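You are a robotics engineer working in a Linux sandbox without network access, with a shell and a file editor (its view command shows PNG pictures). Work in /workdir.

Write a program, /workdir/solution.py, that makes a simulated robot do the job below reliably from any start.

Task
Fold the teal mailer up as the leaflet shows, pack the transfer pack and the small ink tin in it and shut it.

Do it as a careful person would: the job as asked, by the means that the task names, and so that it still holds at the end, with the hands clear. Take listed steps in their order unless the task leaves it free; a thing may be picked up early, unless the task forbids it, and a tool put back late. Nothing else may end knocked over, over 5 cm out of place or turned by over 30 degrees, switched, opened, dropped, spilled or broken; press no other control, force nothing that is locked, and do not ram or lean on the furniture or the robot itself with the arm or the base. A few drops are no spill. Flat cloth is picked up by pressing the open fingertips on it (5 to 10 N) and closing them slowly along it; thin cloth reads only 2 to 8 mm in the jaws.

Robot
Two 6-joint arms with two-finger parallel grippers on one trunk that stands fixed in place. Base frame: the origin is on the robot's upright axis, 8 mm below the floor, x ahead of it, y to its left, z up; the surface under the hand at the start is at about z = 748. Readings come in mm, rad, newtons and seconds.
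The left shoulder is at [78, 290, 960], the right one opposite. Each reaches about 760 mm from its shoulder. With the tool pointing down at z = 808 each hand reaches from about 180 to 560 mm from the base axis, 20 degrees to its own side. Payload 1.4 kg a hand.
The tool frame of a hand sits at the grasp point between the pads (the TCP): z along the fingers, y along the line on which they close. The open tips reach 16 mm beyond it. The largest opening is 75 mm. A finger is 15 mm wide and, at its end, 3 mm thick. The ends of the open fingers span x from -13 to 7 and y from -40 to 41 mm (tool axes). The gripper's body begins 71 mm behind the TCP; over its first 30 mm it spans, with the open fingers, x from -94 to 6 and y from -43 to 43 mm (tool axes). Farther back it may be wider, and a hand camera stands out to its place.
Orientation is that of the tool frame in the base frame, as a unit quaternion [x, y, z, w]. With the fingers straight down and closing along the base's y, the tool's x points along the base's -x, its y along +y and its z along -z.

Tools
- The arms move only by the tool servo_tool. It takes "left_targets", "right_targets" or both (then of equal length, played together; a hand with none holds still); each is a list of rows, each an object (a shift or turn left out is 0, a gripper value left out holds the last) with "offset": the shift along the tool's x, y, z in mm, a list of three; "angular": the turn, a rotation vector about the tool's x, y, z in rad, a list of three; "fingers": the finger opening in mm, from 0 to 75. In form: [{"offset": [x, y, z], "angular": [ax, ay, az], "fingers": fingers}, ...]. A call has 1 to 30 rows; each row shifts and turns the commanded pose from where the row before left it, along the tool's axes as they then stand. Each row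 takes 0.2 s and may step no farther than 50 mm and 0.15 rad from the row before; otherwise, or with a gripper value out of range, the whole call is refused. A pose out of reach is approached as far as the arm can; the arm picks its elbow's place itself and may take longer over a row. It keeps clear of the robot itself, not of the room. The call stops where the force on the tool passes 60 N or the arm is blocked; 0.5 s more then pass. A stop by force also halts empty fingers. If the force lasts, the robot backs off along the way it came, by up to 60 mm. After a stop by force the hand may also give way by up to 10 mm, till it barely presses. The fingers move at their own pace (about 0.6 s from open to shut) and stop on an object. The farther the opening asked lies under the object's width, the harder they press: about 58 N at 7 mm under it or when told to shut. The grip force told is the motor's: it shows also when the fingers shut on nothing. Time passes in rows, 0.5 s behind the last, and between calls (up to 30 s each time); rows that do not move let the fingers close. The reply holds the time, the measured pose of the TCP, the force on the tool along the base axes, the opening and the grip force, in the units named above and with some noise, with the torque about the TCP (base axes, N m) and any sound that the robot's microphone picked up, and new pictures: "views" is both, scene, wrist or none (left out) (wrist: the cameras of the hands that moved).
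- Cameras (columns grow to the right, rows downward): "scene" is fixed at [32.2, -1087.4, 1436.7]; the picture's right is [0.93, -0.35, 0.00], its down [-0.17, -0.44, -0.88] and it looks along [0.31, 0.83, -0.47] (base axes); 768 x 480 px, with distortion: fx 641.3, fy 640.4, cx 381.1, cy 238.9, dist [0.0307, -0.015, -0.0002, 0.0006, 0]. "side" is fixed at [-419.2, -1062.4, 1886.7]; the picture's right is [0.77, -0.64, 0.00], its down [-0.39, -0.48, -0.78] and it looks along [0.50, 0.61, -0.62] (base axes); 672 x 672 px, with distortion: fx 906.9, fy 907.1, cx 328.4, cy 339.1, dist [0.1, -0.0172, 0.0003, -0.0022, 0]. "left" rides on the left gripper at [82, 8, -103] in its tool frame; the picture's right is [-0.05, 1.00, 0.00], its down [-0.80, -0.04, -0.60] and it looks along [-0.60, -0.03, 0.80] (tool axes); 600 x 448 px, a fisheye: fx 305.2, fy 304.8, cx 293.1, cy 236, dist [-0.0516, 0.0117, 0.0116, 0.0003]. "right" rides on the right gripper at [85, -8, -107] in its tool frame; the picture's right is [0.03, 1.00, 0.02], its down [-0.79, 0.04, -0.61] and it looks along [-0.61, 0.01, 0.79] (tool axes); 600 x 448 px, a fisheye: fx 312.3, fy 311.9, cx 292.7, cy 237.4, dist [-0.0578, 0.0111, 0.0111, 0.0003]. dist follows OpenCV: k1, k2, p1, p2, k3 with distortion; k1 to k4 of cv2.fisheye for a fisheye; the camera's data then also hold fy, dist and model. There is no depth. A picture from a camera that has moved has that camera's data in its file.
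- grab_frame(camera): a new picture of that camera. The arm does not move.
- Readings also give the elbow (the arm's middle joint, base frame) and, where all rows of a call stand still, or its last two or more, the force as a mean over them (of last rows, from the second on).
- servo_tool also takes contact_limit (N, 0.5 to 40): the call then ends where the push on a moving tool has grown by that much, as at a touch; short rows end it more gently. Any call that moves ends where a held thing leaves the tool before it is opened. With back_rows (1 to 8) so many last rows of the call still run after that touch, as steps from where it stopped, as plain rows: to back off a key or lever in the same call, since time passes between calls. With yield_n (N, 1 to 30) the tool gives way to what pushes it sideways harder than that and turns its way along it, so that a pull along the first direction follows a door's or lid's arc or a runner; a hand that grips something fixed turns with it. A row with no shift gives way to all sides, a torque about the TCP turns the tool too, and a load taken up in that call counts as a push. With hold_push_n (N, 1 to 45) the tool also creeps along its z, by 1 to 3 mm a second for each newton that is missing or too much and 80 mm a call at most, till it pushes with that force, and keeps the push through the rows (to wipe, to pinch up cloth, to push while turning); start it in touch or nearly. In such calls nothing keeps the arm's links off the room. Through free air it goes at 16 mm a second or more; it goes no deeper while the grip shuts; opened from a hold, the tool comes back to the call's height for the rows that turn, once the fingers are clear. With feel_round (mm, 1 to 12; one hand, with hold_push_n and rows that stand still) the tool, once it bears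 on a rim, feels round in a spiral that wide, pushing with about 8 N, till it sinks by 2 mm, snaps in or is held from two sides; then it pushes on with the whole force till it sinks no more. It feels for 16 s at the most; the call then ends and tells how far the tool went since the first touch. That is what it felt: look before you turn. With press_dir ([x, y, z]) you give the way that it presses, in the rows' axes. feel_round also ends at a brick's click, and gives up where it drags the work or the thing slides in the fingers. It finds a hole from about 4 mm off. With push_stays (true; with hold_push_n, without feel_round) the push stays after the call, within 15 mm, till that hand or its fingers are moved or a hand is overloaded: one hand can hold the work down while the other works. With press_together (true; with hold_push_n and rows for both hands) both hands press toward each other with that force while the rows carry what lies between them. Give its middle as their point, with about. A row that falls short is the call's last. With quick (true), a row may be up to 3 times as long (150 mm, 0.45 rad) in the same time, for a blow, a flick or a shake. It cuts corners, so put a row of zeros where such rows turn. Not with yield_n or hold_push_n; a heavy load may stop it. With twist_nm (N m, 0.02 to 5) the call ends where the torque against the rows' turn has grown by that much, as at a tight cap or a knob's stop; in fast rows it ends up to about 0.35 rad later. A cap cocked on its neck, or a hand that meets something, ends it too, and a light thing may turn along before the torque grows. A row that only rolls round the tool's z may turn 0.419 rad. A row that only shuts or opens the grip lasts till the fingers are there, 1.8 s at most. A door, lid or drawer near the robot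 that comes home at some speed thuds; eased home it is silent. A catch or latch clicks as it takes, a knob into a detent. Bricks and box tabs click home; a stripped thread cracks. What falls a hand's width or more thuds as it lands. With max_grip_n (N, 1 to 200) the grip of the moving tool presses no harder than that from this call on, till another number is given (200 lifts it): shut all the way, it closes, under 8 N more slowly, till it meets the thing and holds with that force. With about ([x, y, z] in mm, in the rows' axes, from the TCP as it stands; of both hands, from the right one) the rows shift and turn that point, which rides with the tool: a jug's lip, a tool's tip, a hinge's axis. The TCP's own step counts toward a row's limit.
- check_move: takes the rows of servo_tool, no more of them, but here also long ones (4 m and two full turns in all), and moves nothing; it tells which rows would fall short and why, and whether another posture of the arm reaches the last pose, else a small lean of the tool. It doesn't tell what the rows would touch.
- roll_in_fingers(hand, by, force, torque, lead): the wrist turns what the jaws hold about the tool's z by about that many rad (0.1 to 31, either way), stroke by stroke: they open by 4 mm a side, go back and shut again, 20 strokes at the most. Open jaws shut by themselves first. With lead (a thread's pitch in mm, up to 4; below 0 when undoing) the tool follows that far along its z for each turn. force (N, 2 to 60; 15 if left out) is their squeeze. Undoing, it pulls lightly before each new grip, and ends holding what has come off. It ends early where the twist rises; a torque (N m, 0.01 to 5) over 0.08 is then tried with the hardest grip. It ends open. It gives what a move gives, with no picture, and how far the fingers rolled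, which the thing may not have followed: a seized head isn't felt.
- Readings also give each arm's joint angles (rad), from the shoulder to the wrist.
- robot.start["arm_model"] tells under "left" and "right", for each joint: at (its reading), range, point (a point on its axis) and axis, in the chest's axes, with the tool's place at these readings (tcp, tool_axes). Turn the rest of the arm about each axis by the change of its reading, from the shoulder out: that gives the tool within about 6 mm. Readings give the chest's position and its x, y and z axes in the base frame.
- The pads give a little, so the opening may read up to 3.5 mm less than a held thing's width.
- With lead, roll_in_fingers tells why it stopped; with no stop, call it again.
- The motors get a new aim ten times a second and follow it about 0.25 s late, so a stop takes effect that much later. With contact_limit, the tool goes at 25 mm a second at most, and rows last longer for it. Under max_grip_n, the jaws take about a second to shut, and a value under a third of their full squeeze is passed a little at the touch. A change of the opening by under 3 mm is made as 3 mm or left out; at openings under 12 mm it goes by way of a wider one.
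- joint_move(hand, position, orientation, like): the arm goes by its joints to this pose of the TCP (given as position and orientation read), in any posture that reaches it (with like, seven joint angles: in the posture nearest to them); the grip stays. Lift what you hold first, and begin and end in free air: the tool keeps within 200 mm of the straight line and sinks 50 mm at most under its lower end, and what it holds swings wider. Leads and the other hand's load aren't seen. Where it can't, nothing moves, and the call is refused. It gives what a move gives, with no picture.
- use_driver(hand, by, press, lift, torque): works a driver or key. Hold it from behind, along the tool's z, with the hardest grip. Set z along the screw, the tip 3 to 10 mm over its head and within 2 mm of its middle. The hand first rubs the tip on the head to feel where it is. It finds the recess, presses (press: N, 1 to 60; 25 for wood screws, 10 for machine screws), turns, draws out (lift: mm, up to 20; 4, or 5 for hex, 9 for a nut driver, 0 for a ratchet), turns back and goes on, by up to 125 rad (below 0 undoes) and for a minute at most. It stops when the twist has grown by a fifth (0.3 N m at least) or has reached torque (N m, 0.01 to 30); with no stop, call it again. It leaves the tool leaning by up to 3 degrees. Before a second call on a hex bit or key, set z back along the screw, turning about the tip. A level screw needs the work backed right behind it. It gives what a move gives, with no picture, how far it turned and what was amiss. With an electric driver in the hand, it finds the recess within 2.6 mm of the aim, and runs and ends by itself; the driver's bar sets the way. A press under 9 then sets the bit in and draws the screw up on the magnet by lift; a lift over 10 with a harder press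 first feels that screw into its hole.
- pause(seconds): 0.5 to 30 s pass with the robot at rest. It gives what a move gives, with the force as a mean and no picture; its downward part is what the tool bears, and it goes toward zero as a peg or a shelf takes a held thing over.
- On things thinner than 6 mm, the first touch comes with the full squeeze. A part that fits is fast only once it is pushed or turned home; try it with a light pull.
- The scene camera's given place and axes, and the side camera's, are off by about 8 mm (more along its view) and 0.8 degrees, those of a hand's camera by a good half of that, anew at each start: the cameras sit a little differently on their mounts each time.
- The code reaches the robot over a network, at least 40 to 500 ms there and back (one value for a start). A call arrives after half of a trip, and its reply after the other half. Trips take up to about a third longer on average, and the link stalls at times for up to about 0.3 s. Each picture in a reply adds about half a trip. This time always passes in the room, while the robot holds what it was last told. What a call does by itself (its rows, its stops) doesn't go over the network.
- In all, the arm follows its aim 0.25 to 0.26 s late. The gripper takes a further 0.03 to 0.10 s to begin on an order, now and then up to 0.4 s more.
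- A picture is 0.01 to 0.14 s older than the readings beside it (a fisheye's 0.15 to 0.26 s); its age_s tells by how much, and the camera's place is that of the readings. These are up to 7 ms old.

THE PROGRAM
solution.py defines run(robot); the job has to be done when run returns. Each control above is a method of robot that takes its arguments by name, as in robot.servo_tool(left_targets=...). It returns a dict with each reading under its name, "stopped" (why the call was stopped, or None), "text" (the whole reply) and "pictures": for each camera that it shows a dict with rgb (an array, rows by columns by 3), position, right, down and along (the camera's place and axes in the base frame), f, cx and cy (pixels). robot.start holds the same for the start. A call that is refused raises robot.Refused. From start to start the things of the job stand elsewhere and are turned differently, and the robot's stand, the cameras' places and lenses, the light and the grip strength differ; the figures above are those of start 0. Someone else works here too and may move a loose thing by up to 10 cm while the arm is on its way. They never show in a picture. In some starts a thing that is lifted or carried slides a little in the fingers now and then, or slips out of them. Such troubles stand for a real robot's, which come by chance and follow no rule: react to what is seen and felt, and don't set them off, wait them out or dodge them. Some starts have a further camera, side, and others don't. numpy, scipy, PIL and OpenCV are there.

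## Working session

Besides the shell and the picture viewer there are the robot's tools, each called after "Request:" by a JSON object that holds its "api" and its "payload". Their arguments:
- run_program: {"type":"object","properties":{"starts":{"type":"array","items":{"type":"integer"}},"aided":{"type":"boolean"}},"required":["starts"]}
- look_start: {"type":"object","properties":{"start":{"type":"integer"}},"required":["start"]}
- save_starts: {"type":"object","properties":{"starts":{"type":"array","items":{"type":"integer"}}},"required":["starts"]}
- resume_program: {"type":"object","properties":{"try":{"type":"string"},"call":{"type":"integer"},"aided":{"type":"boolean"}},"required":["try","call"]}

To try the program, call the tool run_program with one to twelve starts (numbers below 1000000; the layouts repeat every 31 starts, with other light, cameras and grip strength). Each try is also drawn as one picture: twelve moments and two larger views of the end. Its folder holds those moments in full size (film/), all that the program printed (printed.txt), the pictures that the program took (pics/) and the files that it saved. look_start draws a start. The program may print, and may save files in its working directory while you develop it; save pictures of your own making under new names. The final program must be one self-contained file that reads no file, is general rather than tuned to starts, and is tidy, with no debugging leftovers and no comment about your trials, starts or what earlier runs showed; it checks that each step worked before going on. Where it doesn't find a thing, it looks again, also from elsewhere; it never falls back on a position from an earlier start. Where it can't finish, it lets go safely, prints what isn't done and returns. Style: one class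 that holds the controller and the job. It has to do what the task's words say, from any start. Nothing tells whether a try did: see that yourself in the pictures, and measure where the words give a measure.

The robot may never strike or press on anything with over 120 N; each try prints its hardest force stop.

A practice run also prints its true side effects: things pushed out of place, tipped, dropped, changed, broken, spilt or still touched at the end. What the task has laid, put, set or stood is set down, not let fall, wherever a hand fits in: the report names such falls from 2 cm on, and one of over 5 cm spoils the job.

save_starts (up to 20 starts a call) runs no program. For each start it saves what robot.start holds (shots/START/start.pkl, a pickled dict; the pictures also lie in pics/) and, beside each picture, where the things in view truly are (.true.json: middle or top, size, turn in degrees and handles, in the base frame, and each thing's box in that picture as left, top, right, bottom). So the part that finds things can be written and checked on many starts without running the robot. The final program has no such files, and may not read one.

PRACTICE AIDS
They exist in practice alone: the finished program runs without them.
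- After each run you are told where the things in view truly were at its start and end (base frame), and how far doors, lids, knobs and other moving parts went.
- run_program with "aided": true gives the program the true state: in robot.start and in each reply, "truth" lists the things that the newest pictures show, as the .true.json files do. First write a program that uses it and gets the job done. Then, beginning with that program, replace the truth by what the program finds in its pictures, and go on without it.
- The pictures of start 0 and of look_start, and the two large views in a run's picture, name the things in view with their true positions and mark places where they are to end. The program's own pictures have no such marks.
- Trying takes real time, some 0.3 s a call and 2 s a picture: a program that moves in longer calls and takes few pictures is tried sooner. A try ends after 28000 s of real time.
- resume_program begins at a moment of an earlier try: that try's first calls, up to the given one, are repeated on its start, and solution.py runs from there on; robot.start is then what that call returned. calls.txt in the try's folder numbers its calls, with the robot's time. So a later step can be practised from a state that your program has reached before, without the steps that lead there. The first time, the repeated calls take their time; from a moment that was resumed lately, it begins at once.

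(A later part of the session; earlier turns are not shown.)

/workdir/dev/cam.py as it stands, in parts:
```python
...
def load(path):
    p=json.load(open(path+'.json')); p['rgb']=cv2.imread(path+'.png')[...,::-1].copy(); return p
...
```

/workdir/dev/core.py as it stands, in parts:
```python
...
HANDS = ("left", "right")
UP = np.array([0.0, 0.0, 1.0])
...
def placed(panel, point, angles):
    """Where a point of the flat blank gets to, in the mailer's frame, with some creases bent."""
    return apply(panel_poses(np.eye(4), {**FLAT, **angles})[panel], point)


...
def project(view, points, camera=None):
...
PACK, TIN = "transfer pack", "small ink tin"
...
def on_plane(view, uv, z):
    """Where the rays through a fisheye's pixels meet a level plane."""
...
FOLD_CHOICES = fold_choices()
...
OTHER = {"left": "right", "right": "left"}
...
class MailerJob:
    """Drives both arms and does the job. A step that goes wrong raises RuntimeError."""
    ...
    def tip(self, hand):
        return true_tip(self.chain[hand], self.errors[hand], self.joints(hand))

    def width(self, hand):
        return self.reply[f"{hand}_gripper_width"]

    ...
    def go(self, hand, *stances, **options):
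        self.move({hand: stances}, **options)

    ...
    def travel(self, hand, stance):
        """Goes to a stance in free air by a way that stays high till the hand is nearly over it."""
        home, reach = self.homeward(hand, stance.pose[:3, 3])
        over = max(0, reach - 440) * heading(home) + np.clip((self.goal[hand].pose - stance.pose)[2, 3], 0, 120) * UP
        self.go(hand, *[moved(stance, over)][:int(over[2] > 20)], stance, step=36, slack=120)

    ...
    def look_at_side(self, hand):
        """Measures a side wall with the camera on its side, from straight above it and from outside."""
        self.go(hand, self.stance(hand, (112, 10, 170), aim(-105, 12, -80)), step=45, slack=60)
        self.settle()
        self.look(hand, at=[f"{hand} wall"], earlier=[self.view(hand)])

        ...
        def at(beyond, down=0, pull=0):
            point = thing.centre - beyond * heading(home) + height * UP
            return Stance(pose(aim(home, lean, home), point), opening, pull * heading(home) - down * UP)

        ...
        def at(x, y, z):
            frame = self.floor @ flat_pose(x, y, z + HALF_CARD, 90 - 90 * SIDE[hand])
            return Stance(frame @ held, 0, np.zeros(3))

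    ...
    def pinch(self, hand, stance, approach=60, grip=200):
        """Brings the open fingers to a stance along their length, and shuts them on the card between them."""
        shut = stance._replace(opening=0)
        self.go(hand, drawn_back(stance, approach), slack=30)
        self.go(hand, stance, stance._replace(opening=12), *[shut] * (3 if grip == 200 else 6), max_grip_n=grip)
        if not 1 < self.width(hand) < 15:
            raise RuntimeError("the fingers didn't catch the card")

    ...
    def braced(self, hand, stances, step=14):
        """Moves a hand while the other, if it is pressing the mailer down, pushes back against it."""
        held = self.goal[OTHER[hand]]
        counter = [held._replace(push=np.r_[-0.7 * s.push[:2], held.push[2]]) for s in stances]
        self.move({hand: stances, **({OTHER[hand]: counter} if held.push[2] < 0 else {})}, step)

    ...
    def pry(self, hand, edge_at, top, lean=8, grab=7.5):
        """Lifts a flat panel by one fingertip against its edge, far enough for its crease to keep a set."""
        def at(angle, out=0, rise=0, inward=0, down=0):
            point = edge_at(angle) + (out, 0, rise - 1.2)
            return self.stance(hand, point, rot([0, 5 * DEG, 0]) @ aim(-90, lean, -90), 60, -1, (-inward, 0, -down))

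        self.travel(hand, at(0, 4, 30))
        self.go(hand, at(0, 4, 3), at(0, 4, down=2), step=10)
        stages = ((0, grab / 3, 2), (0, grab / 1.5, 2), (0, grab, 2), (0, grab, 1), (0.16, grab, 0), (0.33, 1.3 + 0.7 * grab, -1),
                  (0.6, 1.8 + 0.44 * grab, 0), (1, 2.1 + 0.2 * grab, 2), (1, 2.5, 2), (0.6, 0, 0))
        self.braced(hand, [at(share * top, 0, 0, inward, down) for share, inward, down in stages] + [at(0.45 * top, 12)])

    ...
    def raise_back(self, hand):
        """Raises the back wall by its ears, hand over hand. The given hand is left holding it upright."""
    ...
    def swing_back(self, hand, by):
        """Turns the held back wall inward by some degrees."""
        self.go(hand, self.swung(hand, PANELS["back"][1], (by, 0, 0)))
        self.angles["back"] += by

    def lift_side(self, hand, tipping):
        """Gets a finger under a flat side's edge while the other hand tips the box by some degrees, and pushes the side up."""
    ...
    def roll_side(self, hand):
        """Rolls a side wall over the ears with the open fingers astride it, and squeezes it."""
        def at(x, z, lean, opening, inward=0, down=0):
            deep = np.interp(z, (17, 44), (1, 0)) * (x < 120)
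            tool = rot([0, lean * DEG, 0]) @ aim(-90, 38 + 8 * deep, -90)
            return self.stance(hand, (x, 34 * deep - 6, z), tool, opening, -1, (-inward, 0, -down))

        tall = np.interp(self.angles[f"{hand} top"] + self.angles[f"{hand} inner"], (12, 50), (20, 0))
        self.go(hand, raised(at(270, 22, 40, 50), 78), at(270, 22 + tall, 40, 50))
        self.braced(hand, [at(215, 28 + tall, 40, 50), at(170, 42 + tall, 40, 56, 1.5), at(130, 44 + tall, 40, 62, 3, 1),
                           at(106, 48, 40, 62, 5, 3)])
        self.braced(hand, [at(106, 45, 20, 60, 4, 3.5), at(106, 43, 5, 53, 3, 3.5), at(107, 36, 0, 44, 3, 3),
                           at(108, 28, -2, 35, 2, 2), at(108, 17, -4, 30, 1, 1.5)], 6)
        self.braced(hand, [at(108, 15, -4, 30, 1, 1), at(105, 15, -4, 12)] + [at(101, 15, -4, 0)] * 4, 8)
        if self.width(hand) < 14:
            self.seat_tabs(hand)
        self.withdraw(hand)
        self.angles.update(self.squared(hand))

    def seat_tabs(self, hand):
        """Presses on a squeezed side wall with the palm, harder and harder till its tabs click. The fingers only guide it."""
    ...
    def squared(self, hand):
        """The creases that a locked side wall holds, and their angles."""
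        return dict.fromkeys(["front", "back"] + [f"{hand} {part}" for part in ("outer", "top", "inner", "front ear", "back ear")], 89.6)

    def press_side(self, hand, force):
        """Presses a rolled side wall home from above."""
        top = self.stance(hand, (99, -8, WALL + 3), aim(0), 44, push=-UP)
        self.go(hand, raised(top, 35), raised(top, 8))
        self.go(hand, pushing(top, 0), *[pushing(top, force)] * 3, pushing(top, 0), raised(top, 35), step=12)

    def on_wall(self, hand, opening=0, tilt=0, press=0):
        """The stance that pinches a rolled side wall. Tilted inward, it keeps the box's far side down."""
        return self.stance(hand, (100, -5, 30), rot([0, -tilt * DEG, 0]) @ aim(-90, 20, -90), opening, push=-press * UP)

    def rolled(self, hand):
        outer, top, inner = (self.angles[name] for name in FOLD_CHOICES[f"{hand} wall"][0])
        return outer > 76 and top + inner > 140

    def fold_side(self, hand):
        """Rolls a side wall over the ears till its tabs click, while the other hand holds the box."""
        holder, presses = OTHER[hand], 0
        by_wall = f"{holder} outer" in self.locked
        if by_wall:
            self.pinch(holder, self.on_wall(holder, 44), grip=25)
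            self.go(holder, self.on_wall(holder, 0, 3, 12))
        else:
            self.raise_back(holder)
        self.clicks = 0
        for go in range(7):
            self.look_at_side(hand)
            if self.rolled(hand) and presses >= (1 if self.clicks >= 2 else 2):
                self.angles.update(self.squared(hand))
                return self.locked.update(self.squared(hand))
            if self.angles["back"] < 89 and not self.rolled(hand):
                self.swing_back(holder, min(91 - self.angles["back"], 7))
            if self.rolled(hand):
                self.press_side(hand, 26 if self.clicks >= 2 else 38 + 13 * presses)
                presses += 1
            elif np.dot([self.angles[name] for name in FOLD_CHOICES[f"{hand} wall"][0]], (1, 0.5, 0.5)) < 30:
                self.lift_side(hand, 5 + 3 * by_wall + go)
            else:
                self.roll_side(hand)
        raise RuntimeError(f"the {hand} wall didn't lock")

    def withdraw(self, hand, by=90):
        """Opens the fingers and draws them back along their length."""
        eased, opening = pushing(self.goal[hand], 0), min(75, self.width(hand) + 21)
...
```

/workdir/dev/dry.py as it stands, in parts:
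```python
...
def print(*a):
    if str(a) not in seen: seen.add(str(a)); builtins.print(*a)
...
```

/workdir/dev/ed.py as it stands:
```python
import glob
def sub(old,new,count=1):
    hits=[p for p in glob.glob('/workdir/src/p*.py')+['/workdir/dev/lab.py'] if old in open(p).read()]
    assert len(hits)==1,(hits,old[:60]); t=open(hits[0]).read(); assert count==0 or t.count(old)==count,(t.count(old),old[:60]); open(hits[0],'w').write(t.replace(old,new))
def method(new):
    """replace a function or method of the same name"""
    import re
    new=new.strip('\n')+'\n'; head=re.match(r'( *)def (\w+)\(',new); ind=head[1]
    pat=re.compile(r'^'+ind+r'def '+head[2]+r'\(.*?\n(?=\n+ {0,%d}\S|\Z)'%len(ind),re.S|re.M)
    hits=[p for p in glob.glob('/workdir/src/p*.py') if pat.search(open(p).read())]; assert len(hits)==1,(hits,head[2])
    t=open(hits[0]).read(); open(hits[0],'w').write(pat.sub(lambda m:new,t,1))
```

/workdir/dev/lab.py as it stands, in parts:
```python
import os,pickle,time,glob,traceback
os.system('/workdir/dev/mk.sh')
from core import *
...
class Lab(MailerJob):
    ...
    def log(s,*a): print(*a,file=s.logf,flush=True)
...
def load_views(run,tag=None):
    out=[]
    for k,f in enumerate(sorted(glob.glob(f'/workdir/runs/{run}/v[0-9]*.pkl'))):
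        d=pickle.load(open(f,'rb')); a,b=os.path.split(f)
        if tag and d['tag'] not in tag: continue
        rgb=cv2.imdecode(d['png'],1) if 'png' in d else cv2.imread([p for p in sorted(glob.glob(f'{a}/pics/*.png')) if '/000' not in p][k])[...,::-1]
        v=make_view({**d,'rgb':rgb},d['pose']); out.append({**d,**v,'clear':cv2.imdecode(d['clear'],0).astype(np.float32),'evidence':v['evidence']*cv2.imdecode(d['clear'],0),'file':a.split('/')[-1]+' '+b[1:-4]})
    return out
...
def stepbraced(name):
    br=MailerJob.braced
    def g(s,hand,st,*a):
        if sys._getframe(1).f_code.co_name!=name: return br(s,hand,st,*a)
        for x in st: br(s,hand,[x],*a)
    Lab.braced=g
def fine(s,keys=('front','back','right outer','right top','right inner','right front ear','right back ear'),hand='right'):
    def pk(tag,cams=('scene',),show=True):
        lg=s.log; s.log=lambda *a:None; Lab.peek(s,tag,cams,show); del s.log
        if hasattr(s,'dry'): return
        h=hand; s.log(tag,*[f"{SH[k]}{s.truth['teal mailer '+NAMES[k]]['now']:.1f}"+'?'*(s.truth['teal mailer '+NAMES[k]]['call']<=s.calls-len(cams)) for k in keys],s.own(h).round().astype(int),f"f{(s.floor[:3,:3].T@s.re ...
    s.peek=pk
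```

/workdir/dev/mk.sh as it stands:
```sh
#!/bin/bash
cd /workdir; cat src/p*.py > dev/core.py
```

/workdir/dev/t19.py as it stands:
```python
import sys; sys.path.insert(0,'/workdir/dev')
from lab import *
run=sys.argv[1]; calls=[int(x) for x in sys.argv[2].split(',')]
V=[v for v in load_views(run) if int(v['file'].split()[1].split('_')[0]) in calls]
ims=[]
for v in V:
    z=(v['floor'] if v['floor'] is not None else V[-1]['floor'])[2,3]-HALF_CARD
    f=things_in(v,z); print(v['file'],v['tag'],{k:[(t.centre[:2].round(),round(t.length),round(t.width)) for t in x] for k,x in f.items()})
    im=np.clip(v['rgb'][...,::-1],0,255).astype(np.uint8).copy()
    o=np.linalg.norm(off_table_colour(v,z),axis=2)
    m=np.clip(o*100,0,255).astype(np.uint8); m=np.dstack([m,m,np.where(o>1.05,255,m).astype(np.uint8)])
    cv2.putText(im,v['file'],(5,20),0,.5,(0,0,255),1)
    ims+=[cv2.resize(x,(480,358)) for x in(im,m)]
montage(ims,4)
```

Request:
{"api": "resume_program", "payload": {"try": "117_start20", "call": 455, "aided": true}}

```text
start 20: the program ran to its end; ended at 863 s after 36 calls; force stops 0; side effects: order box right side is still touched; order box right inner is still touched; picture: runs/118_start20/film.png
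truly, at the start (base frame, mm): teal mailer middle [537.0, 21.0, 749.0], turned 37.0 degrees; transfer pack middle [614.0, 258.0, 756.0], turned -97.0 degrees; teal mailer inside top [535.0, 24.0, 751.0], turned 37.0 degrees; small ink tin middle [340.0, -474.0, 757.0], turned 35.0 degrees; teal mailer tuck flap middle [372.0, 237.0, 749.0], turned to -0.0 degrees (shut 90.0, open 0.0); teal mailer lid middle [425.0, 168.0, 749.0], turned to -0.0 degrees (shut 90.0, open 0.0); teal mailer right lid wing middle [517.0, 238.0, 749.0], turned to 0.0 degrees (shut 90.0, open 0.0); teal mailer left lid wing middle [333.0, 98.0, 749.0], turned to 0.0 degrees (shut 90.0, open 0.0); teal mailer left inner wall middle [375.0, -103.0, 749.0], turned to 0.0 degrees (shut 90.0, open 0.0)
truly, at the end (base frame, mm): teal mailer middle [422.0, -16.0, 749.0], turned -92.0 degrees; transfer pack middle [512.0, 379.0, 756.0], turned -170.0 degrees; teal mailer inside top [426.0, -16.0, 751.0], turned -92.0 degrees; small ink tin middle [340.0, -474.0, 757.0], turned 35.0 degrees; teal mailer right inner wall middle [419.0, -113.0, 782.0], turned to 93.1 degrees (shut 90.0, open 0.0); teal mailer right outer wall middle [419.0, -119.0, 781.0], turned to 90.4 degrees (shut 90.0, open 0.0); teal mailer right front ear middle [384.0, -115.0, 780.0], turned to 90.0 degrees (shut 90.0, open 0.0); teal mailer right wall top middle [419.0, -115.0, 812.0], turned to 87.4 degrees (shut 90.0, open 0.0); teal mailer right back ear middle [453.0, -117.0, 780.0], turned to 90.0 degrees (shut 90.0, open 0.0); teal mailer left inner wall middle [426.0, 93.0, 812.0], turned to 58.5 degrees (shut 90.0, open 0.0); teal mailer left front ear middle [391.0, 87.0, 780.0], turned to 85.8 degrees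 (shut 90.0, open 0.0); teal mailer left wall top middle [427.0, 125.0, 802.0], turned to 57.2 degrees (shut 90.0, open 0.0); teal mailer left outer wall middle [426.0, 107.0, 774.0], turned to 52.0 degrees (shut 90.0, open 0.0); teal mailer left back ear middle [460.0, 83.0, 780.0], turned to 89.2 degrees (shut 90.0, open 0.0); teal mailer front wall middle [360.0, -14.0, 781.0], turned to 88.1 degrees (shut 90.0, open 0.0); teal mailer back wall middle [484.0, -18.0, 781.0], turned to 89.8 degrees (shut 90.0, open 0.0)
truly, parts that move: teal mailer tuck flap turns from 90 (shut) to 0 (open) degrees: -0 at the start, -0 to 1.4 on the way, 1.4 at the end; teal mailer lid turns from 90 (shut) to 0 (open) degrees: -0 at the start, -42.4 to -0 on the way, -39.9 at the end; teal mailer right lid wing turns from 90 (shut) to 0 (open) degrees: 0 at the start, 0 to 172 on the way, 88.7 at the end; teal mailer left lid wing turns from 90 (shut) to 0 (open) degrees: 0 at the start, 0 to 172 on the way, 95.3 at the end; teal mailer left inner wall turns from 90 (shut) to 0 (open) degrees: 0 at the start, 0 to 100.2 on the way, 58.5 at the end; teal mailer left back ear turns from 90 (shut) to 0 (open) degrees: 0 at the start, 0 to 172 on the way, 89.2 at the end; teal mailer back wall turns from 90 (shut) to 0 (open) degrees: -0 at the start, -0 to 91.6 on the way, 89.8 at the end; teal mailer left wall top turns from 90 (shut) to 0 (open) degrees: 0 at the start, -0.3 to 99.6 on the way, 57.2 at the end
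```

```bash
cd /workdir && ./L
```

```text
118_start20
1 roll_side F88.1 B89.9 Lo42.3 Lt1.3 Li1.4 Lfe85.8 Lbe90.0? Lw95.3? [250 -7 56] f[0 -1 2] w50
2 braced F88.1 B89.9 Lo52.6 Lt1.5 Li1.4 Lfe85.8 Lbe90.0 Lw95.3? [195 -6 64] f[2 2 -1] w50
3 braced F88.1 B89.9? Lo79.4 Lt2.3 Li1.9 Lfe88.5 Lbe90.0 Lw95.3 [147 -7 80] f[1 0 -2] w56
4 braced F88.1 B89.9? Lo90.4 Lt19.7 Li12.1 Lfe90.1 Lbe90.1 Lw122.2 [112 -4 81] f[5 -4 1] w61
5 braced F88.1 B89.9? Lo90.4 Lt57.1 Li12.3 Lfe90.1 Lbe90.2 Lw96.2 [82 -6 66] f[6 -2 4] w62 g1
6 braced F88.1 B89.9? Lo90.4 Lt84.8 Li11.6 Lfe90.1 Lbe90.2 Lw95.3 [76 -7 54] f[4 -2 2] w62
7 braced F88.1 B89.8 Lo90.4 Lt99.6 Li17.1 Lfe90.0 Lbe90.1 Lw95.3? [78 -7 42] f[5 -2 3] w53 g2
8 braced F88.1 B89.8 Lo90.4 Lt99.5 Li35.7 Lfe90.0 Lbe90.0 Lw95.3? [83 -2 33] f[5 -4 5] w44 g2
9 braced F88.1 B89.8 Lo90.4 Lt99.3 Li51.5 Lfe90.0 Lbe90.0 Lw95.3? [90 8 24] f[1 -2 3] w35 g1
10 braced F88.1 B89.8 Lo90.4 Lt94.2 Li66.4 Lfe90.0 Lbe92.5 Lw95.3? [94 20 15] f[-1 -1 3] w30 g3
11 braced F88.1 B89.8 Lo90.4 Lt94.2 Li66.4 Lfe90.0 Lbe92.5 Lw95.3? [94 22 14] f[2 -4 4] w30 g4
12 braced F88.1 B89.8 Lo90.5 Lt76.0 Li92.6 Lfe92.9 Lbe93.3 Lw95.3? [97 25 15] f[1 -1 3] w20 g44
13 braced F88.1 B89.8 Lo90.5 Lt74.2 Li95.9 Lfe92.6 Lbe92.9 Lw95.3? [97 25 15] f[1 -1 5] w18 g48
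14 braced F88.1 B89.8 Lo90.5 Lt73.5 Li97.1 Lfe92.5 Lbe92.8 Lw95.3? [97 25 15] f[1 -1 4] w18 g45
15 braced F88.1 B89.8 Lo90.5 Lt72.8 Li98.2 Lfe92.4 Lbe92.7 Lw95.3? [97 24 15] f[1 -2 6] w17 g42
16 braced F88.1 B89.8 Lo90.5 Lt72.3 Li99.3 Lfe92.3 Lbe92.6 Lw95.3? [98 24 15] f[1 -1 5] w17 g39
17 withdraw F88.1 B89.8 Lo90.5 Lt71.8 Li100.2 Lfe92.3 Lbe92.5 Lw95.3? [98 24 15] f[1 -1 5] w17 g37
18 withdraw F88.1 B89.8 Lo52.0 Lt57.2 Li58.5 Lfe85.8 Lbe89.2 Lw95.3? [95 -25 88] f[-2 2 -2] w38
```

```bash
cd /workdir && python3 -c "
import cv2
im=cv2.imread('v/m.png'); cv2.imwrite('v/a.png',im[720:1440])"
```

```text
(no output)
```

View /workdir/v/a.png

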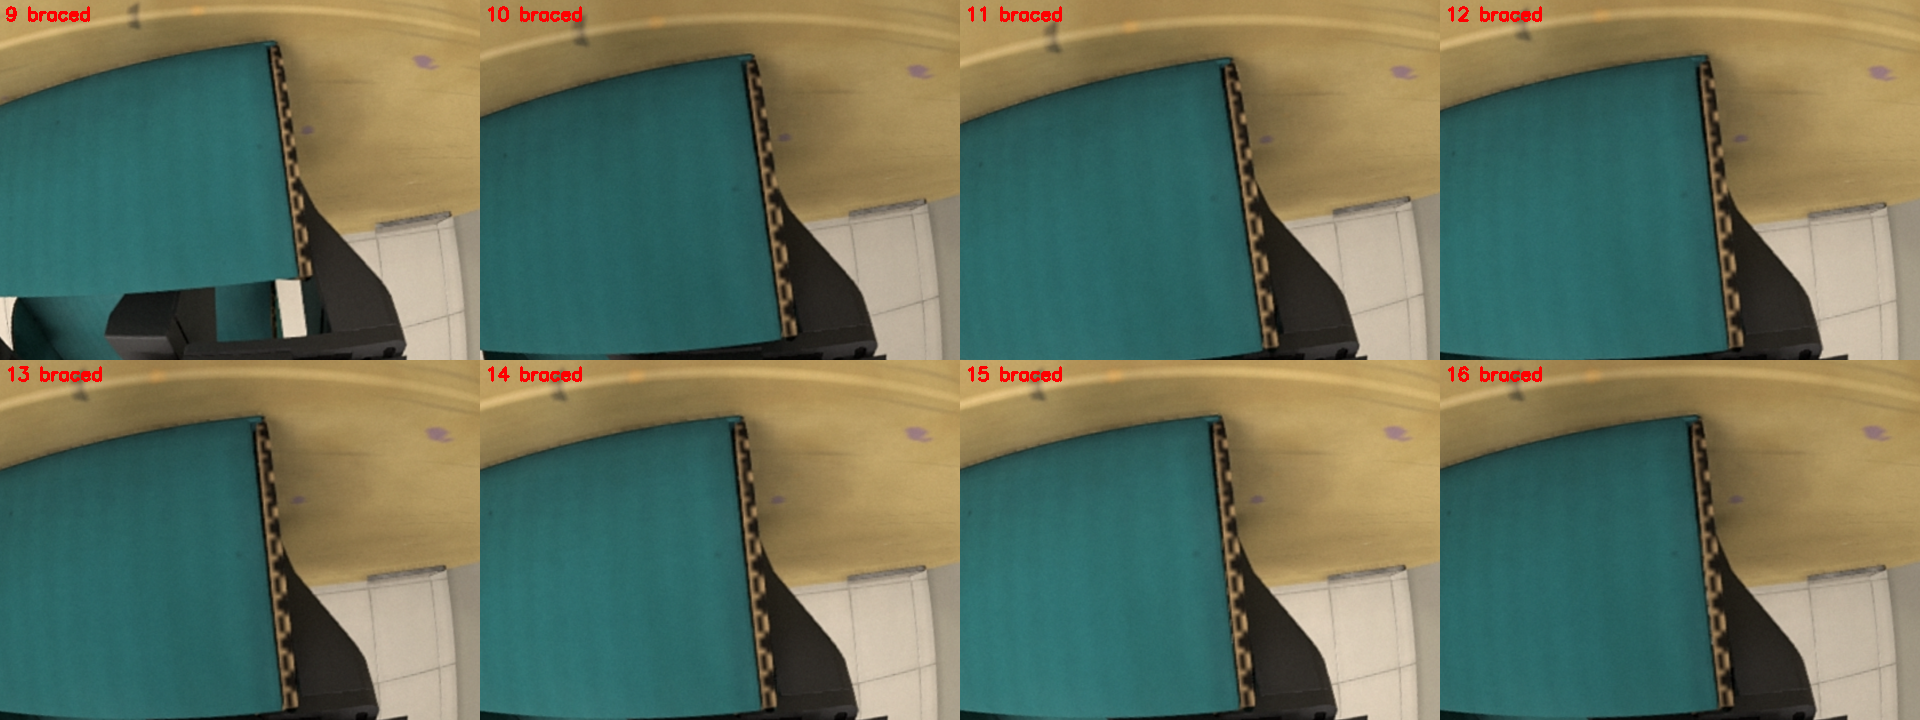

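```bash
cd /workdir && python3 - <<'E'
import sys; sys.path.insert(0,'/workdir/dev')
from ed import *
sub('''        if self.width(hand) < 14:
            self.seat_tabs(hand)
''','''        for lean in (7, 10, 13):
            if self.width(hand) > 11:    # rocking the hand lifts the inner wall where its tabs stick on the floor
                self.braced(hand, [at(101, 15, angle, 0) for angle in (2, lean, lean, 2, -4, -4)], 8)
        if self.width(hand) < 14:
            self.seat_tabs(hand)
''')
E
cat > solution.py <<'E'
import sys; sys.path.insert(0,'/workdir/dev')
from lab import *
@guarded
def run(robot):
    s=Lab(robot,'117_start20/c455'); fine(s,('left outer','left top','left inner','left front ear'),'left')
    br=MailerJob.braced; n=[0]
    def g(s,hand,st,*a):
        n[0]+=1
        if n[0]==3: s.auto=('left',)
        if n[0]<4: return br(s,hand,st,*a)
        for x in st: br(s,hand,[x],*a); s.log('  lean',round(np.degrees(np.arcsin(s.tip('left')[2,1]))))
    Lab.braced=g
    s.roll_side('left')
E
python3 dev/dry.py 2>&1 | grep -v "card\|SHELF" | tail
```

```text
8 dry done
```

Request:
{"api": "resume_program", "payload": {"try": "117_start20", "call": 455, "aided": true}}

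```text
start 20: the program ran to its end; ended at 866 s after 27 calls; force stops 0; side effects: order box right side is still touched; order box right inner is still touched; picture: runs/119_start20/film.png
truly, at the start (base frame, mm): teal mailer middle [537.0, 21.0, 749.0], turned 37.0 degrees; transfer pack middle [614.0, 258.0, 756.0], turned -97.0 degrees; teal mailer inside top [535.0, 24.0, 751.0], turned 37.0 degrees; small ink tin middle [340.0, -474.0, 757.0], turned 35.0 degrees; teal mailer tuck flap middle [372.0, 237.0, 749.0], turned to -0.0 degrees (shut 90.0, open 0.0); teal mailer lid middle [425.0, 168.0, 749.0], turned to -0.0 degrees (shut 90.0, open 0.0); teal mailer right lid wing middle [517.0, 238.0, 749.0], turned to 0.0 degrees (shut 90.0, open 0.0); teal mailer left lid wing middle [333.0, 98.0, 749.0], turned to 0.0 degrees (shut 90.0, open 0.0); teal mailer left inner wall middle [375.0, -103.0, 749.0], turned to 0.0 degrees (shut 90.0, open 0.0)
truly, at the end (base frame, mm): teal mailer middle [423.0, -16.0, 749.0], turned -92.0 degrees; transfer pack middle [512.0, 379.0, 756.0], turned -170.0 degrees; small ink tin middle [340.0, -474.0, 757.0], turned 35.0 degrees; teal mailer right inner wall middle [419.0, -112.0, 782.0], turned to 93.1 degrees (shut 90.0, open 0.0); teal mailer right outer wall middle [419.0, -119.0, 781.0], turned to 90.4 degrees (shut 90.0, open 0.0); teal mailer right front ear middle [384.0, -114.0, 780.0], turned to 90.0 degrees (shut 90.0, open 0.0); teal mailer right wall top middle [419.0, -115.0, 812.0], turned to 87.4 degrees (shut 90.0, open 0.0); teal mailer left wall top middle [426.0, 84.0, 813.0], turned to 80.5 degrees (shut 90.0, open 0.0); teal mailer left front ear middle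 [391.0, 85.0, 780.0], turned to 89.5 degrees (shut 90.0, open 0.0); teal mailer left inner wall middle [426.0, 81.0, 782.0], turned to 98.7 degrees (shut 90.0, open 0.0); teal mailer left outer wall middle [427.0, 88.0, 781.0], turned to 89.6 degrees (shut 90.0, open 0.0); teal mailer left back ear middle [460.0, 83.0, 780.0], turned to 89.6 degrees (shut 90.0, open 0.0); teal mailer front wall middle [360.0, -14.0, 781.0], turned to 88.3 degrees (shut 90.0, open 0.0); teal mailer back wall middle [484.0, -18.0, 781.0], turned to 89.8 degrees (shut 90.0, open 0.0); teal mailer right lid wing middle [502.0, -111.0, 874.0], turned to 88.7 degrees (shut 90.0, open 0.0); teal mailer left lid wing middle [509.0, 71.0, 874.0], turned to 95.3 degrees (shut 90.0, open 0.0)
truly, parts that move: teal mailer tuck flap turns from 90 (shut) to 0 (open) degrees: -0 at the start, -0 to -0 on the way, -0 at the end; teal mailer lid turns from 90 (shut) to 0 (open) degrees: -0 at the start, -39.9 to -0 on the way, -39.9 at the end; teal mailer right lid wing turns from 90 (shut) to 0 (open) degrees: 0 at the start, 0 to 88.7 on the way, 88.7 at the end; teal mailer left lid wing turns from 90 (shut) to 0 (open) degrees: 0 at the start, 0 to 99.6 on the way, 95.3 at the end; teal mailer left inner wall turns from 90 (shut) to 0 (open) degrees: 0 at the start, 0 to 110.5 on the way, 98.7 at the end; teal mailer right inner wall turns from 90 (shut) to 0 (open) degrees: 93.1 at the start, 93.1 to 93.1 on the way, 93.1 at the end; teal mailer right outer wall turns from 90 (shut) to 0 (open) degrees: 90.4 at the start, 90.4 to 90.4 on the way, 90.4 at the end; teal mailer right front ear turns from 90 (shut) to 0 (open) degrees: 90 at the start, 90 to 90 on the way, 90 at the end
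```

```bash
cd /workdir && ./L
```

```text
119_start20
1 braced Lo90.5 Lt72.8 Li98.1 Lfe92.5 [98 23 16] f[4 -5 4] w17 g45
2 braced Lo90.0 Lt69.9 Li110.2 Lfe89.6 [103 24 16] f[-2 -1 3] w8 g55
 lean -1
3 braced Lo89.9 Lt69.6 Li110.4 Lfe89.6 [103 24 17] f[-7 2 3] w9 g58
 lean -3
4 braced Lo89.9 Lt69.7 Li110.4 Lfe89.6 [103 24 16] f[-7 0 3] w9 g58
 lean -3
5 braced Lo90.0 Lt70.7 Li109.4 Lfe89.6 [103 24 16] f[2 -6 4] w9 g56
 lean -1
6 braced Lo90.4 Lt71.3 Li108.8 Lfe89.9 [101 23 15] f[6 -7 7] w9 g57
 lean 2
7 braced Lo90.4 Lt71.3 Li108.8 Lfe89.9 [101 23 16] f[6 -6 4] w9 g57
 lean 2
8 seat_tabs Lo90.3 Lt71.1 Li109.0 Lfe89.8 [103 22 11] f[3 -6 24] w8 g55
 KEY heard click, click
9 seat_tabs Lo90.0 Lt80.8 Li99.6 Lfe89.6 [103 25 16] f[2 -4 3] w9 g5
10 withdraw Lo90.0 Lt80.8 Li99.6 Lfe89.6 [103 25 16] f[3 -4 4] w9 g6
11 withdraw Lo89.6 Lt80.5 Li98.7 Lfe89.5 [99 -26 84] f[-2 3 -1] w30
```

```bash
cd /workdir && python3 - <<'E'
import sys; sys.path.insert(0,'/workdir/dev')
from ed import *
sub('''        for lean in (7, 10, 13):''','''        for lean in (2, 6, 10):''')
sub('''for angle in (2, lean, lean, 2, -4, -4)], 8)''','''for angle in (lean, lean, lean, -3, -3)], 8)''')
method('''
    def fold_side(self, hand):
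        """Rolls a side wall over the ears till its tabs click, while the other hand holds the box."""
        holder, rolls, pressed = OTHER[hand], 0, False
        by_wall = f"{holder} outer" in self.locked
        if by_wall:
            self.pinch(holder, self.on_wall(holder, 44), grip=25)
            self.go(holder, self.on_wall(holder, 0, 3, 12))
        else:
            self.raise_back(holder)
        for count in range(12):
            self.look_at_side(hand)
            if self.rolled(hand) and pressed and (self.clicks >= 2 or rolls >= 3):
                self.angles.update(self.squared(hand))
                self.clicks = 0
                return self.locked.update(self.squared(hand))
            if self.angles["back"] < 89 and not self.rolled(hand):
                self.swing_back(holder, min(91 - self.angles["back"], 7))
            if self.rolled(hand) and not pressed:
                self.press_side(hand, 26 if self.clicks >= 2 else 45)
                pressed = True
            elif np.dot([self.angles[name] for name in FOLD_CHOICES[f"{hand} wall"][0]], (1, 0.5, 0.5)) < 30:
                self.lift_side(hand, 5 + 3 * by_wall + min(count, 4))
            else:
                self.roll_side(hand)
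                rolls, pressed = rolls + 1, False
        raise RuntimeError(f"the {hand} wall didn't lock")
''')
E
cat > solution.py <<'E'
import sys; sys.path.insert(0,'/workdir/dev')
from lab import *
@guarded
def run(robot):
    s=Lab(robot,'117_start6/c127'); stepbraced('pry')
    s.auto=('left',); s.show='all'; s.zoom=260
    s.pry('left',lambda a: placed('right wing',(146.5,196,0),{'right wing':a}),75,35,9.5)
E
python3 dev/dry.py 2>&1 | grep -v "card\|SHELF" | tail
```

```text
8 dry done
```

Request:
{"api": "resume_program", "payload": {"try": "117_start6", "call": 127, "aided": true}}

```text
start 6: the program ran to its end; ended at 183 s after 26 calls; force stops 0; side effects: order box lid is still touched; picture: runs/120_start6/film.png
truly, at the start (base frame, mm): teal mailer middle [461.0, -16.0, 740.0], turned -38.0 degrees; transfer pack middle [304.0, 322.0, 748.0], turned 168.0 degrees; teal mailer inside top [464.0, -13.0, 741.0], turned -38.0 degrees; small ink tin middle [484.0, -335.0, 747.0], turned -18.0 degrees; teal mailer left inner wall middle [301.0, 110.0, 740.0], turned to 0.0 degrees (shut 90.0, open 0.0); teal mailer left wall top middle [328.0, 89.0, 740.0], turned to 0.0 degrees (shut 90.0, open 0.0); teal mailer left outer wall middle [355.0, 68.0, 740.0], turned to 0.0 degrees (shut 90.0, open 0.0); teal mailer left back ear middle [418.0, 135.0, 740.0], turned to 0.0 degrees (shut 90.0, open 0.0); teal mailer left front ear middle [304.0, -9.0, 740.0], turned to -0.0 degrees (shut 90.0, open 0.0); teal mailer left lid wing middle [486.0, 201.0, 740.0], turned to 0.0 degrees (shut 90.0, open 0.0); teal mailer back wall middle [519.0, 57.0, 740.0], turned to -0.0 degrees (shut 90.0, open 0.0); teal mailer front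 wall middle [404.0, -89.0, 740.0], turned to 0.0 degrees (shut 90.0, open 0.0); teal mailer lid middle [576.0, 129.0, 740.0], turned to -0.0 degrees (shut 90.0, open 0.0); teal mailer tuck flap middle [630.0, 197.0, 740.0], turned to -0.0 degrees (shut 90.0, open 0.0)
truly, at the end (base frame, mm): teal mailer middle [406.0, 15.0, 740.0], turned -90.0 degrees; transfer pack middle [304.0, 346.0, 748.0], turned -166.0 degrees; teal mailer inside top [410.0, 15.0, 742.0], turned -90.0 degrees; small ink tin middle [484.0, -335.0, 747.0], turned -18.0 degrees; teal mailer left lid wing middle [591.0, 132.0, 740.0], turned to 0.0 degrees (shut 90.0, open 0.0); teal mailer right lid wing middle [593.0, -99.0, 740.0], turned to 0.1 degrees (shut 90.0, open 0.0); teal mailer lid middle [591.0, 16.0, 740.0], turned to 0.0 degrees (shut 90.0, open 0.0); teal mailer right back ear middle [499.0, -112.0, 740.0], turned to 0.1 degrees (shut 90.0, open 0.0); teal mailer back wall middle [500.0, 16.0, 740.0], turned to -0.0 degrees (shut 90.0, open 0.0); teal mailer left back ear middle [497.0, 143.0, 740.0], turned to 0.0 degrees (shut 90.0, open 0.0); teal mailer tuck flap middle [679.0, 17.0, 740.0], turned to 0.0 degrees (shut 90.0, open 0.0); teal mailer right outer wall middle [407.0, -120.0, 740.0], turned to 0.0 degrees (shut 90.0, open 0.0); teal mailer right wall top middle [407.0, -155.0, 740.0], turned to 0.1 degrees (shut 90.0, open 0.0); teal mailer left outer wall middle [405.0, 150.0, 740.0], turned to 0.1 degrees (shut 90.0, open 0.0); teal mailer right inner wall middle [408.0, -189.0, 740.0], turned to -0.0 degrees (shut 90.0, open 0.0); teal mailer left wall top middle [405.0, 185.0, 740.0], turned to 0.0 degrees (shut 90.0, open 0.0)
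truly, parts that move: teal mailer left inner wall turns from 90 (shut) to 0 (open) degrees: 0 at the start, 0 to 0 on the way, 0 at the end; teal mailer left wall top turns from 90 (shut) to 0 (open) degrees: 0 at the start, 0 to 0 on the way, 0 at the end; teal mailer left outer wall turns from 90 (shut) to 0 (open) degrees: 0 at the start, 0 to 0.1 on the way, 0.1 at the end; teal mailer left back ear turns from 90 (shut) to 0 (open) degrees: 0 at the start, 0 to 0 on the way, 0 at the end; teal mailer left front ear turns from 90 (shut) to 0 (open) degrees: -0 at the start, -0 to -0 on the way, 0 at the end; teal mailer left lid wing turns from 90 (shut) to 0 (open) degrees: 0 at the start, 0 to 0 on the way, 0 at the end; teal mailer back wall turns from 90 (shut) to 0 (open) degrees: -0 at the start, -0 to -0 on the way, -0 at the end; teal mailer front wall turns from 90 (shut) to 0 (open) degrees: 0 at the start, 0 to 0 on the way, 0 at the end
```

```bash
cd /workdir && ./L
```

```text
120_start6
1 travel | | box[-3 9 0] yaw2 l[121 198 33] e[1 2 2] f[2 -6 1] w60 r[47 168 1] e[0 -3 -2] f[2 -2 21]
2 pry | | box[-3 9 0] yaw2 l[123 192 -3] e[3 -4 -5] f[0 0 3] w60 r[47 168 1] e[0 -3 -2] f[2 -1 22]
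3 braced | | box[-5 11 0] yaw2 l[105 189 -2] e[-12 -7 -3] f[3 -4 1] w60 r[44 169 1] e[-3 -2 -2] f[3 -3 20]
4 braced | | box[-13 13 0] yaw3 l[80 185 -1] e[-36 -11 -2] f[2 -3 1] w60 r[34 172 2] e[-13 0 -1] f[4 0 19]
5 braced | | box[-19 13 0] yaw3 l[61 182 3] e[-56 -14 1] f[2 -3 0] w60 r[26 171 2] e[-21 0 -1] f[4 -1 17]
6 braced | | box[-19 13 0] yaw3 l[58 187 7] e[-58 -9 5] f[-1 3 0] w60 r[26 171 2] e[-21 0 -1] f[4 -2 18]
7 braced | | box[-19 13 0] yaw3 l[56 191 25] e[-59 -5 12] f[-1 5 -2] w60 r[26 171 2] e[-21 0 -1] f[4 -1 16]
8 braced | | box[-19 13 0] yaw3 l[61 196 40] e[-51 0 16] f[0 -2 -1] w60 r[27 171 1] e[-20 0 -2] f[4 -1 18]
9 braced | | box[-19 13 0] yaw3 l[64 192 46] e[-37 -4 6] f[2 -4 0] w60 r[28 171 1] e[-19 0 -2] f[1 -1 18]
10 braced | | box[-19 13 0] yaw3 l[56 187 47] e[-21 -9 -7] f[3 -6 1] w60 r[28 171 1] e[-19 0 -2] f[1 1 19]
11 braced | | box[-19 13 0] yaw3 l[62 188 47] e[-14 -8 -7] f[1 -5 2] w60 r[31 173 1] e[-16 1 -2] f[1 -2 18]
12 braced | | box[-19 13 0] yaw3 l[100 195 39] e[-1 -1 -1] f[-1 5 0] w60 r[31 173 1] e[-16 2 -2] f[0 -2 19]
13 braced | | box[-19 13 0] yaw3 l[119 195 30] e[0 -1 -1] f[-1 4 -1] w60 r[31 173 1] e[-16 2 -2] f[0 -2 19]
```

```bash
cd /workdir && python3 -c "
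import cv2
im=cv2.imread('v/m.png'); cv2.imwrite('v/a.png',im[:360])"
```

```text
(no output)
```

View /workdir/v/a.png

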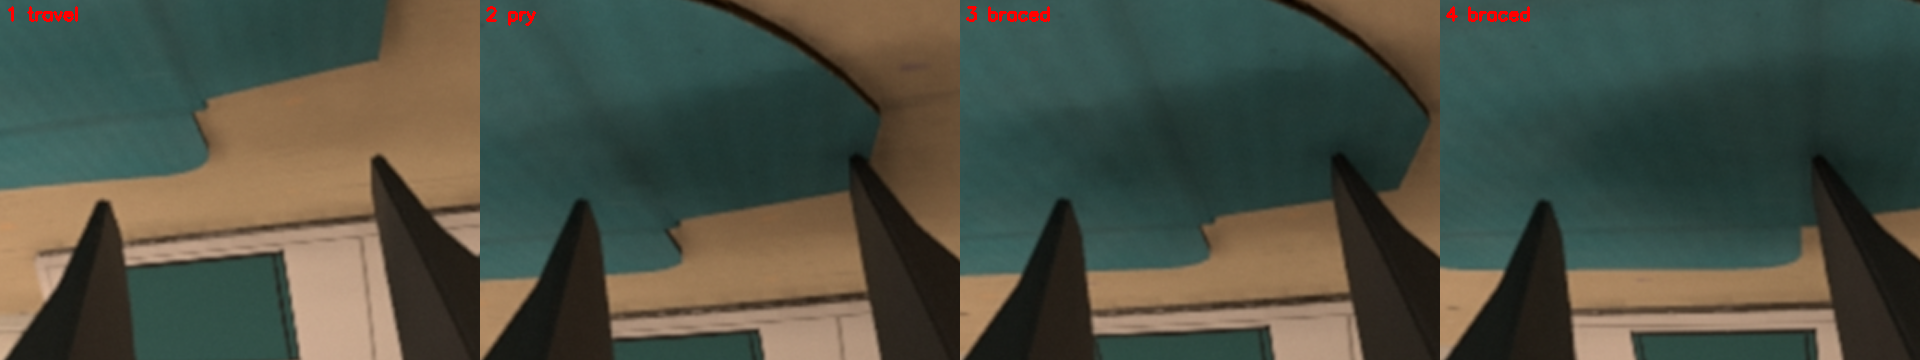

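```bash
cd /workdir && python3 - <<'E'
import sys; sys.path.insert(0,'/workdir/dev')
from ed import *
sub('''            point = edge_at(angle) + (out, 0, rise - 1.2)''','''            point = edge_at(angle) + (out, 0, rise + height)''')
sub('''        self.travel(hand, at(0, 4, 30))
        self.go(hand, at(0, 4, 3), at(0, 4, down=2), step=10)
''','''        height = -1.2
        self.travel(hand, at(0, 13, 30))
        self.go(hand, at(0, 13, 3), at(0, 13, down=4), at(0, 13, down=4), step=10)
        height += np.clip((self.tip(hand) - self.goal[hand].pose)[2, 3] + 1, -6, 2)
        self.go(hand, at(0, 4, down=2))
''')
E
cd /tmp; ls /workdir/runs/117_start6/v2[3-8]*left* | sed 's/.*\/v//' | tr '\n' ' '; python3 /workdir/dev/t19.py 117_start6 21,235,242,249 && echo ok
```

```text
231_left.pkl 235_left.pkl 238_left.pkl 242_left.pkl 245_left.pkl 249_left.pkl 252_left.pkl 256_left.pkl 259_left.pkl 263_left.pkl 266_left.pkl 270_left.pkl 273_left.pkl 277_left.pkl 280_left.pkl 284_left.pkl 117_start6 021_left survey {}
117_start6 235_left pick {}
117_start6 242_left pick {}
117_start6 249_left pick {}
ok
```

View /workdir/v/a.png

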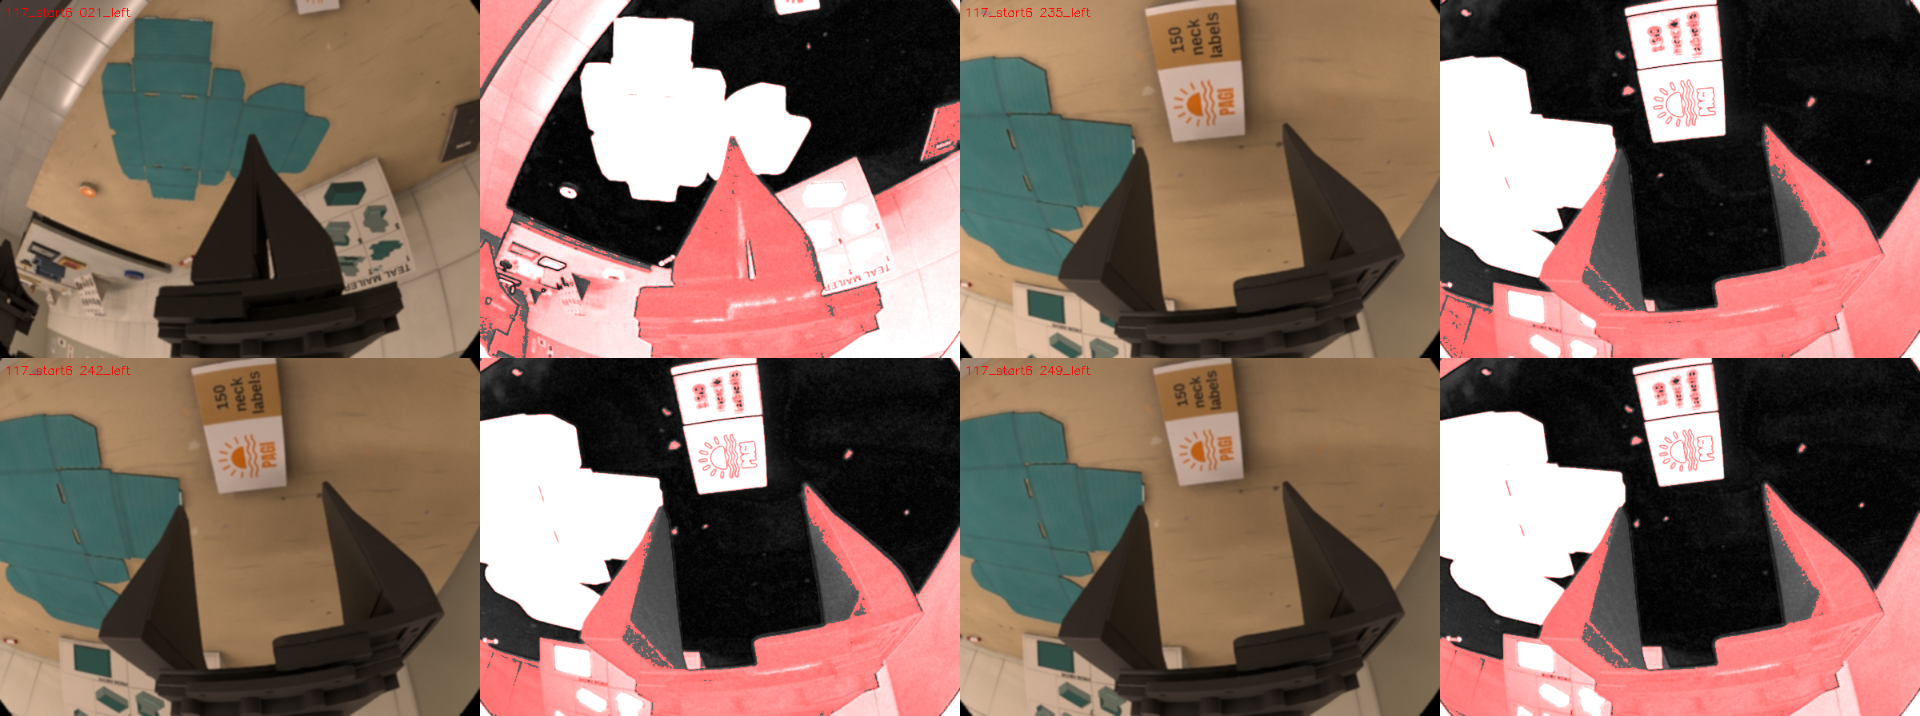

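```bash
cd /tmp && python3 - <<'E'
import sys; sys.path.insert(0,'/workdir/dev')
from lab import *
S=pickle.load(open('/workdir/runs/117_start6/c215.pkl','rb')); print(S['things'][PACK],S['mount']['left'][:3,3])
v=[v for v in load_views('117_start6',('pick',)) if '235' in v['file']][0]
print(project(v,S['things'][PACK].centre+18*UP),project(v,v['tip'][:3,3]),on_plane(v,np.array([[297,95.]]),S['things'][PACK].centre[2]+18))
o=[]
for n in range(31):
    class R: Refused=ValueError; start=pickle.load(open(f'/workdir/shots/{n}/start.pkl','rb'))
    s=MailerJob(R)
    for h in HANDS:
        m=s.mount[h]; p=R.start['pictures'][h]; o.append([*m[:3,3],np.degrees(np.arctan2(m[0,3],-m[2,3])),np.degrees(np.arctan2(-m[0,2],m[2,2])-p['cy']/p['fy']),project(p,np.zeros(3),m)[1]])
o=np.array(o); print(o.min(0),o.mean(0),o.max(0),sep='\n')
E
```

```text
Thing(centre=array([313.9, 354.2, 742.6]), yaw=15.537923812866211, length=111.09092712402344, width=65.90548706054688) [  79.3    6.1 -118.4]
[304.8 120.4] [314.9 170.5] [[298.6 348.6 760.6]]
[  75.5  -15.2 -124.8   32.4   -9.2  169.5]
[  82.1   -1.5 -120.9   34.2   -2.5  202.1]
[  87.7   12.9 -116.9   35.6    4.1  251.7]
```

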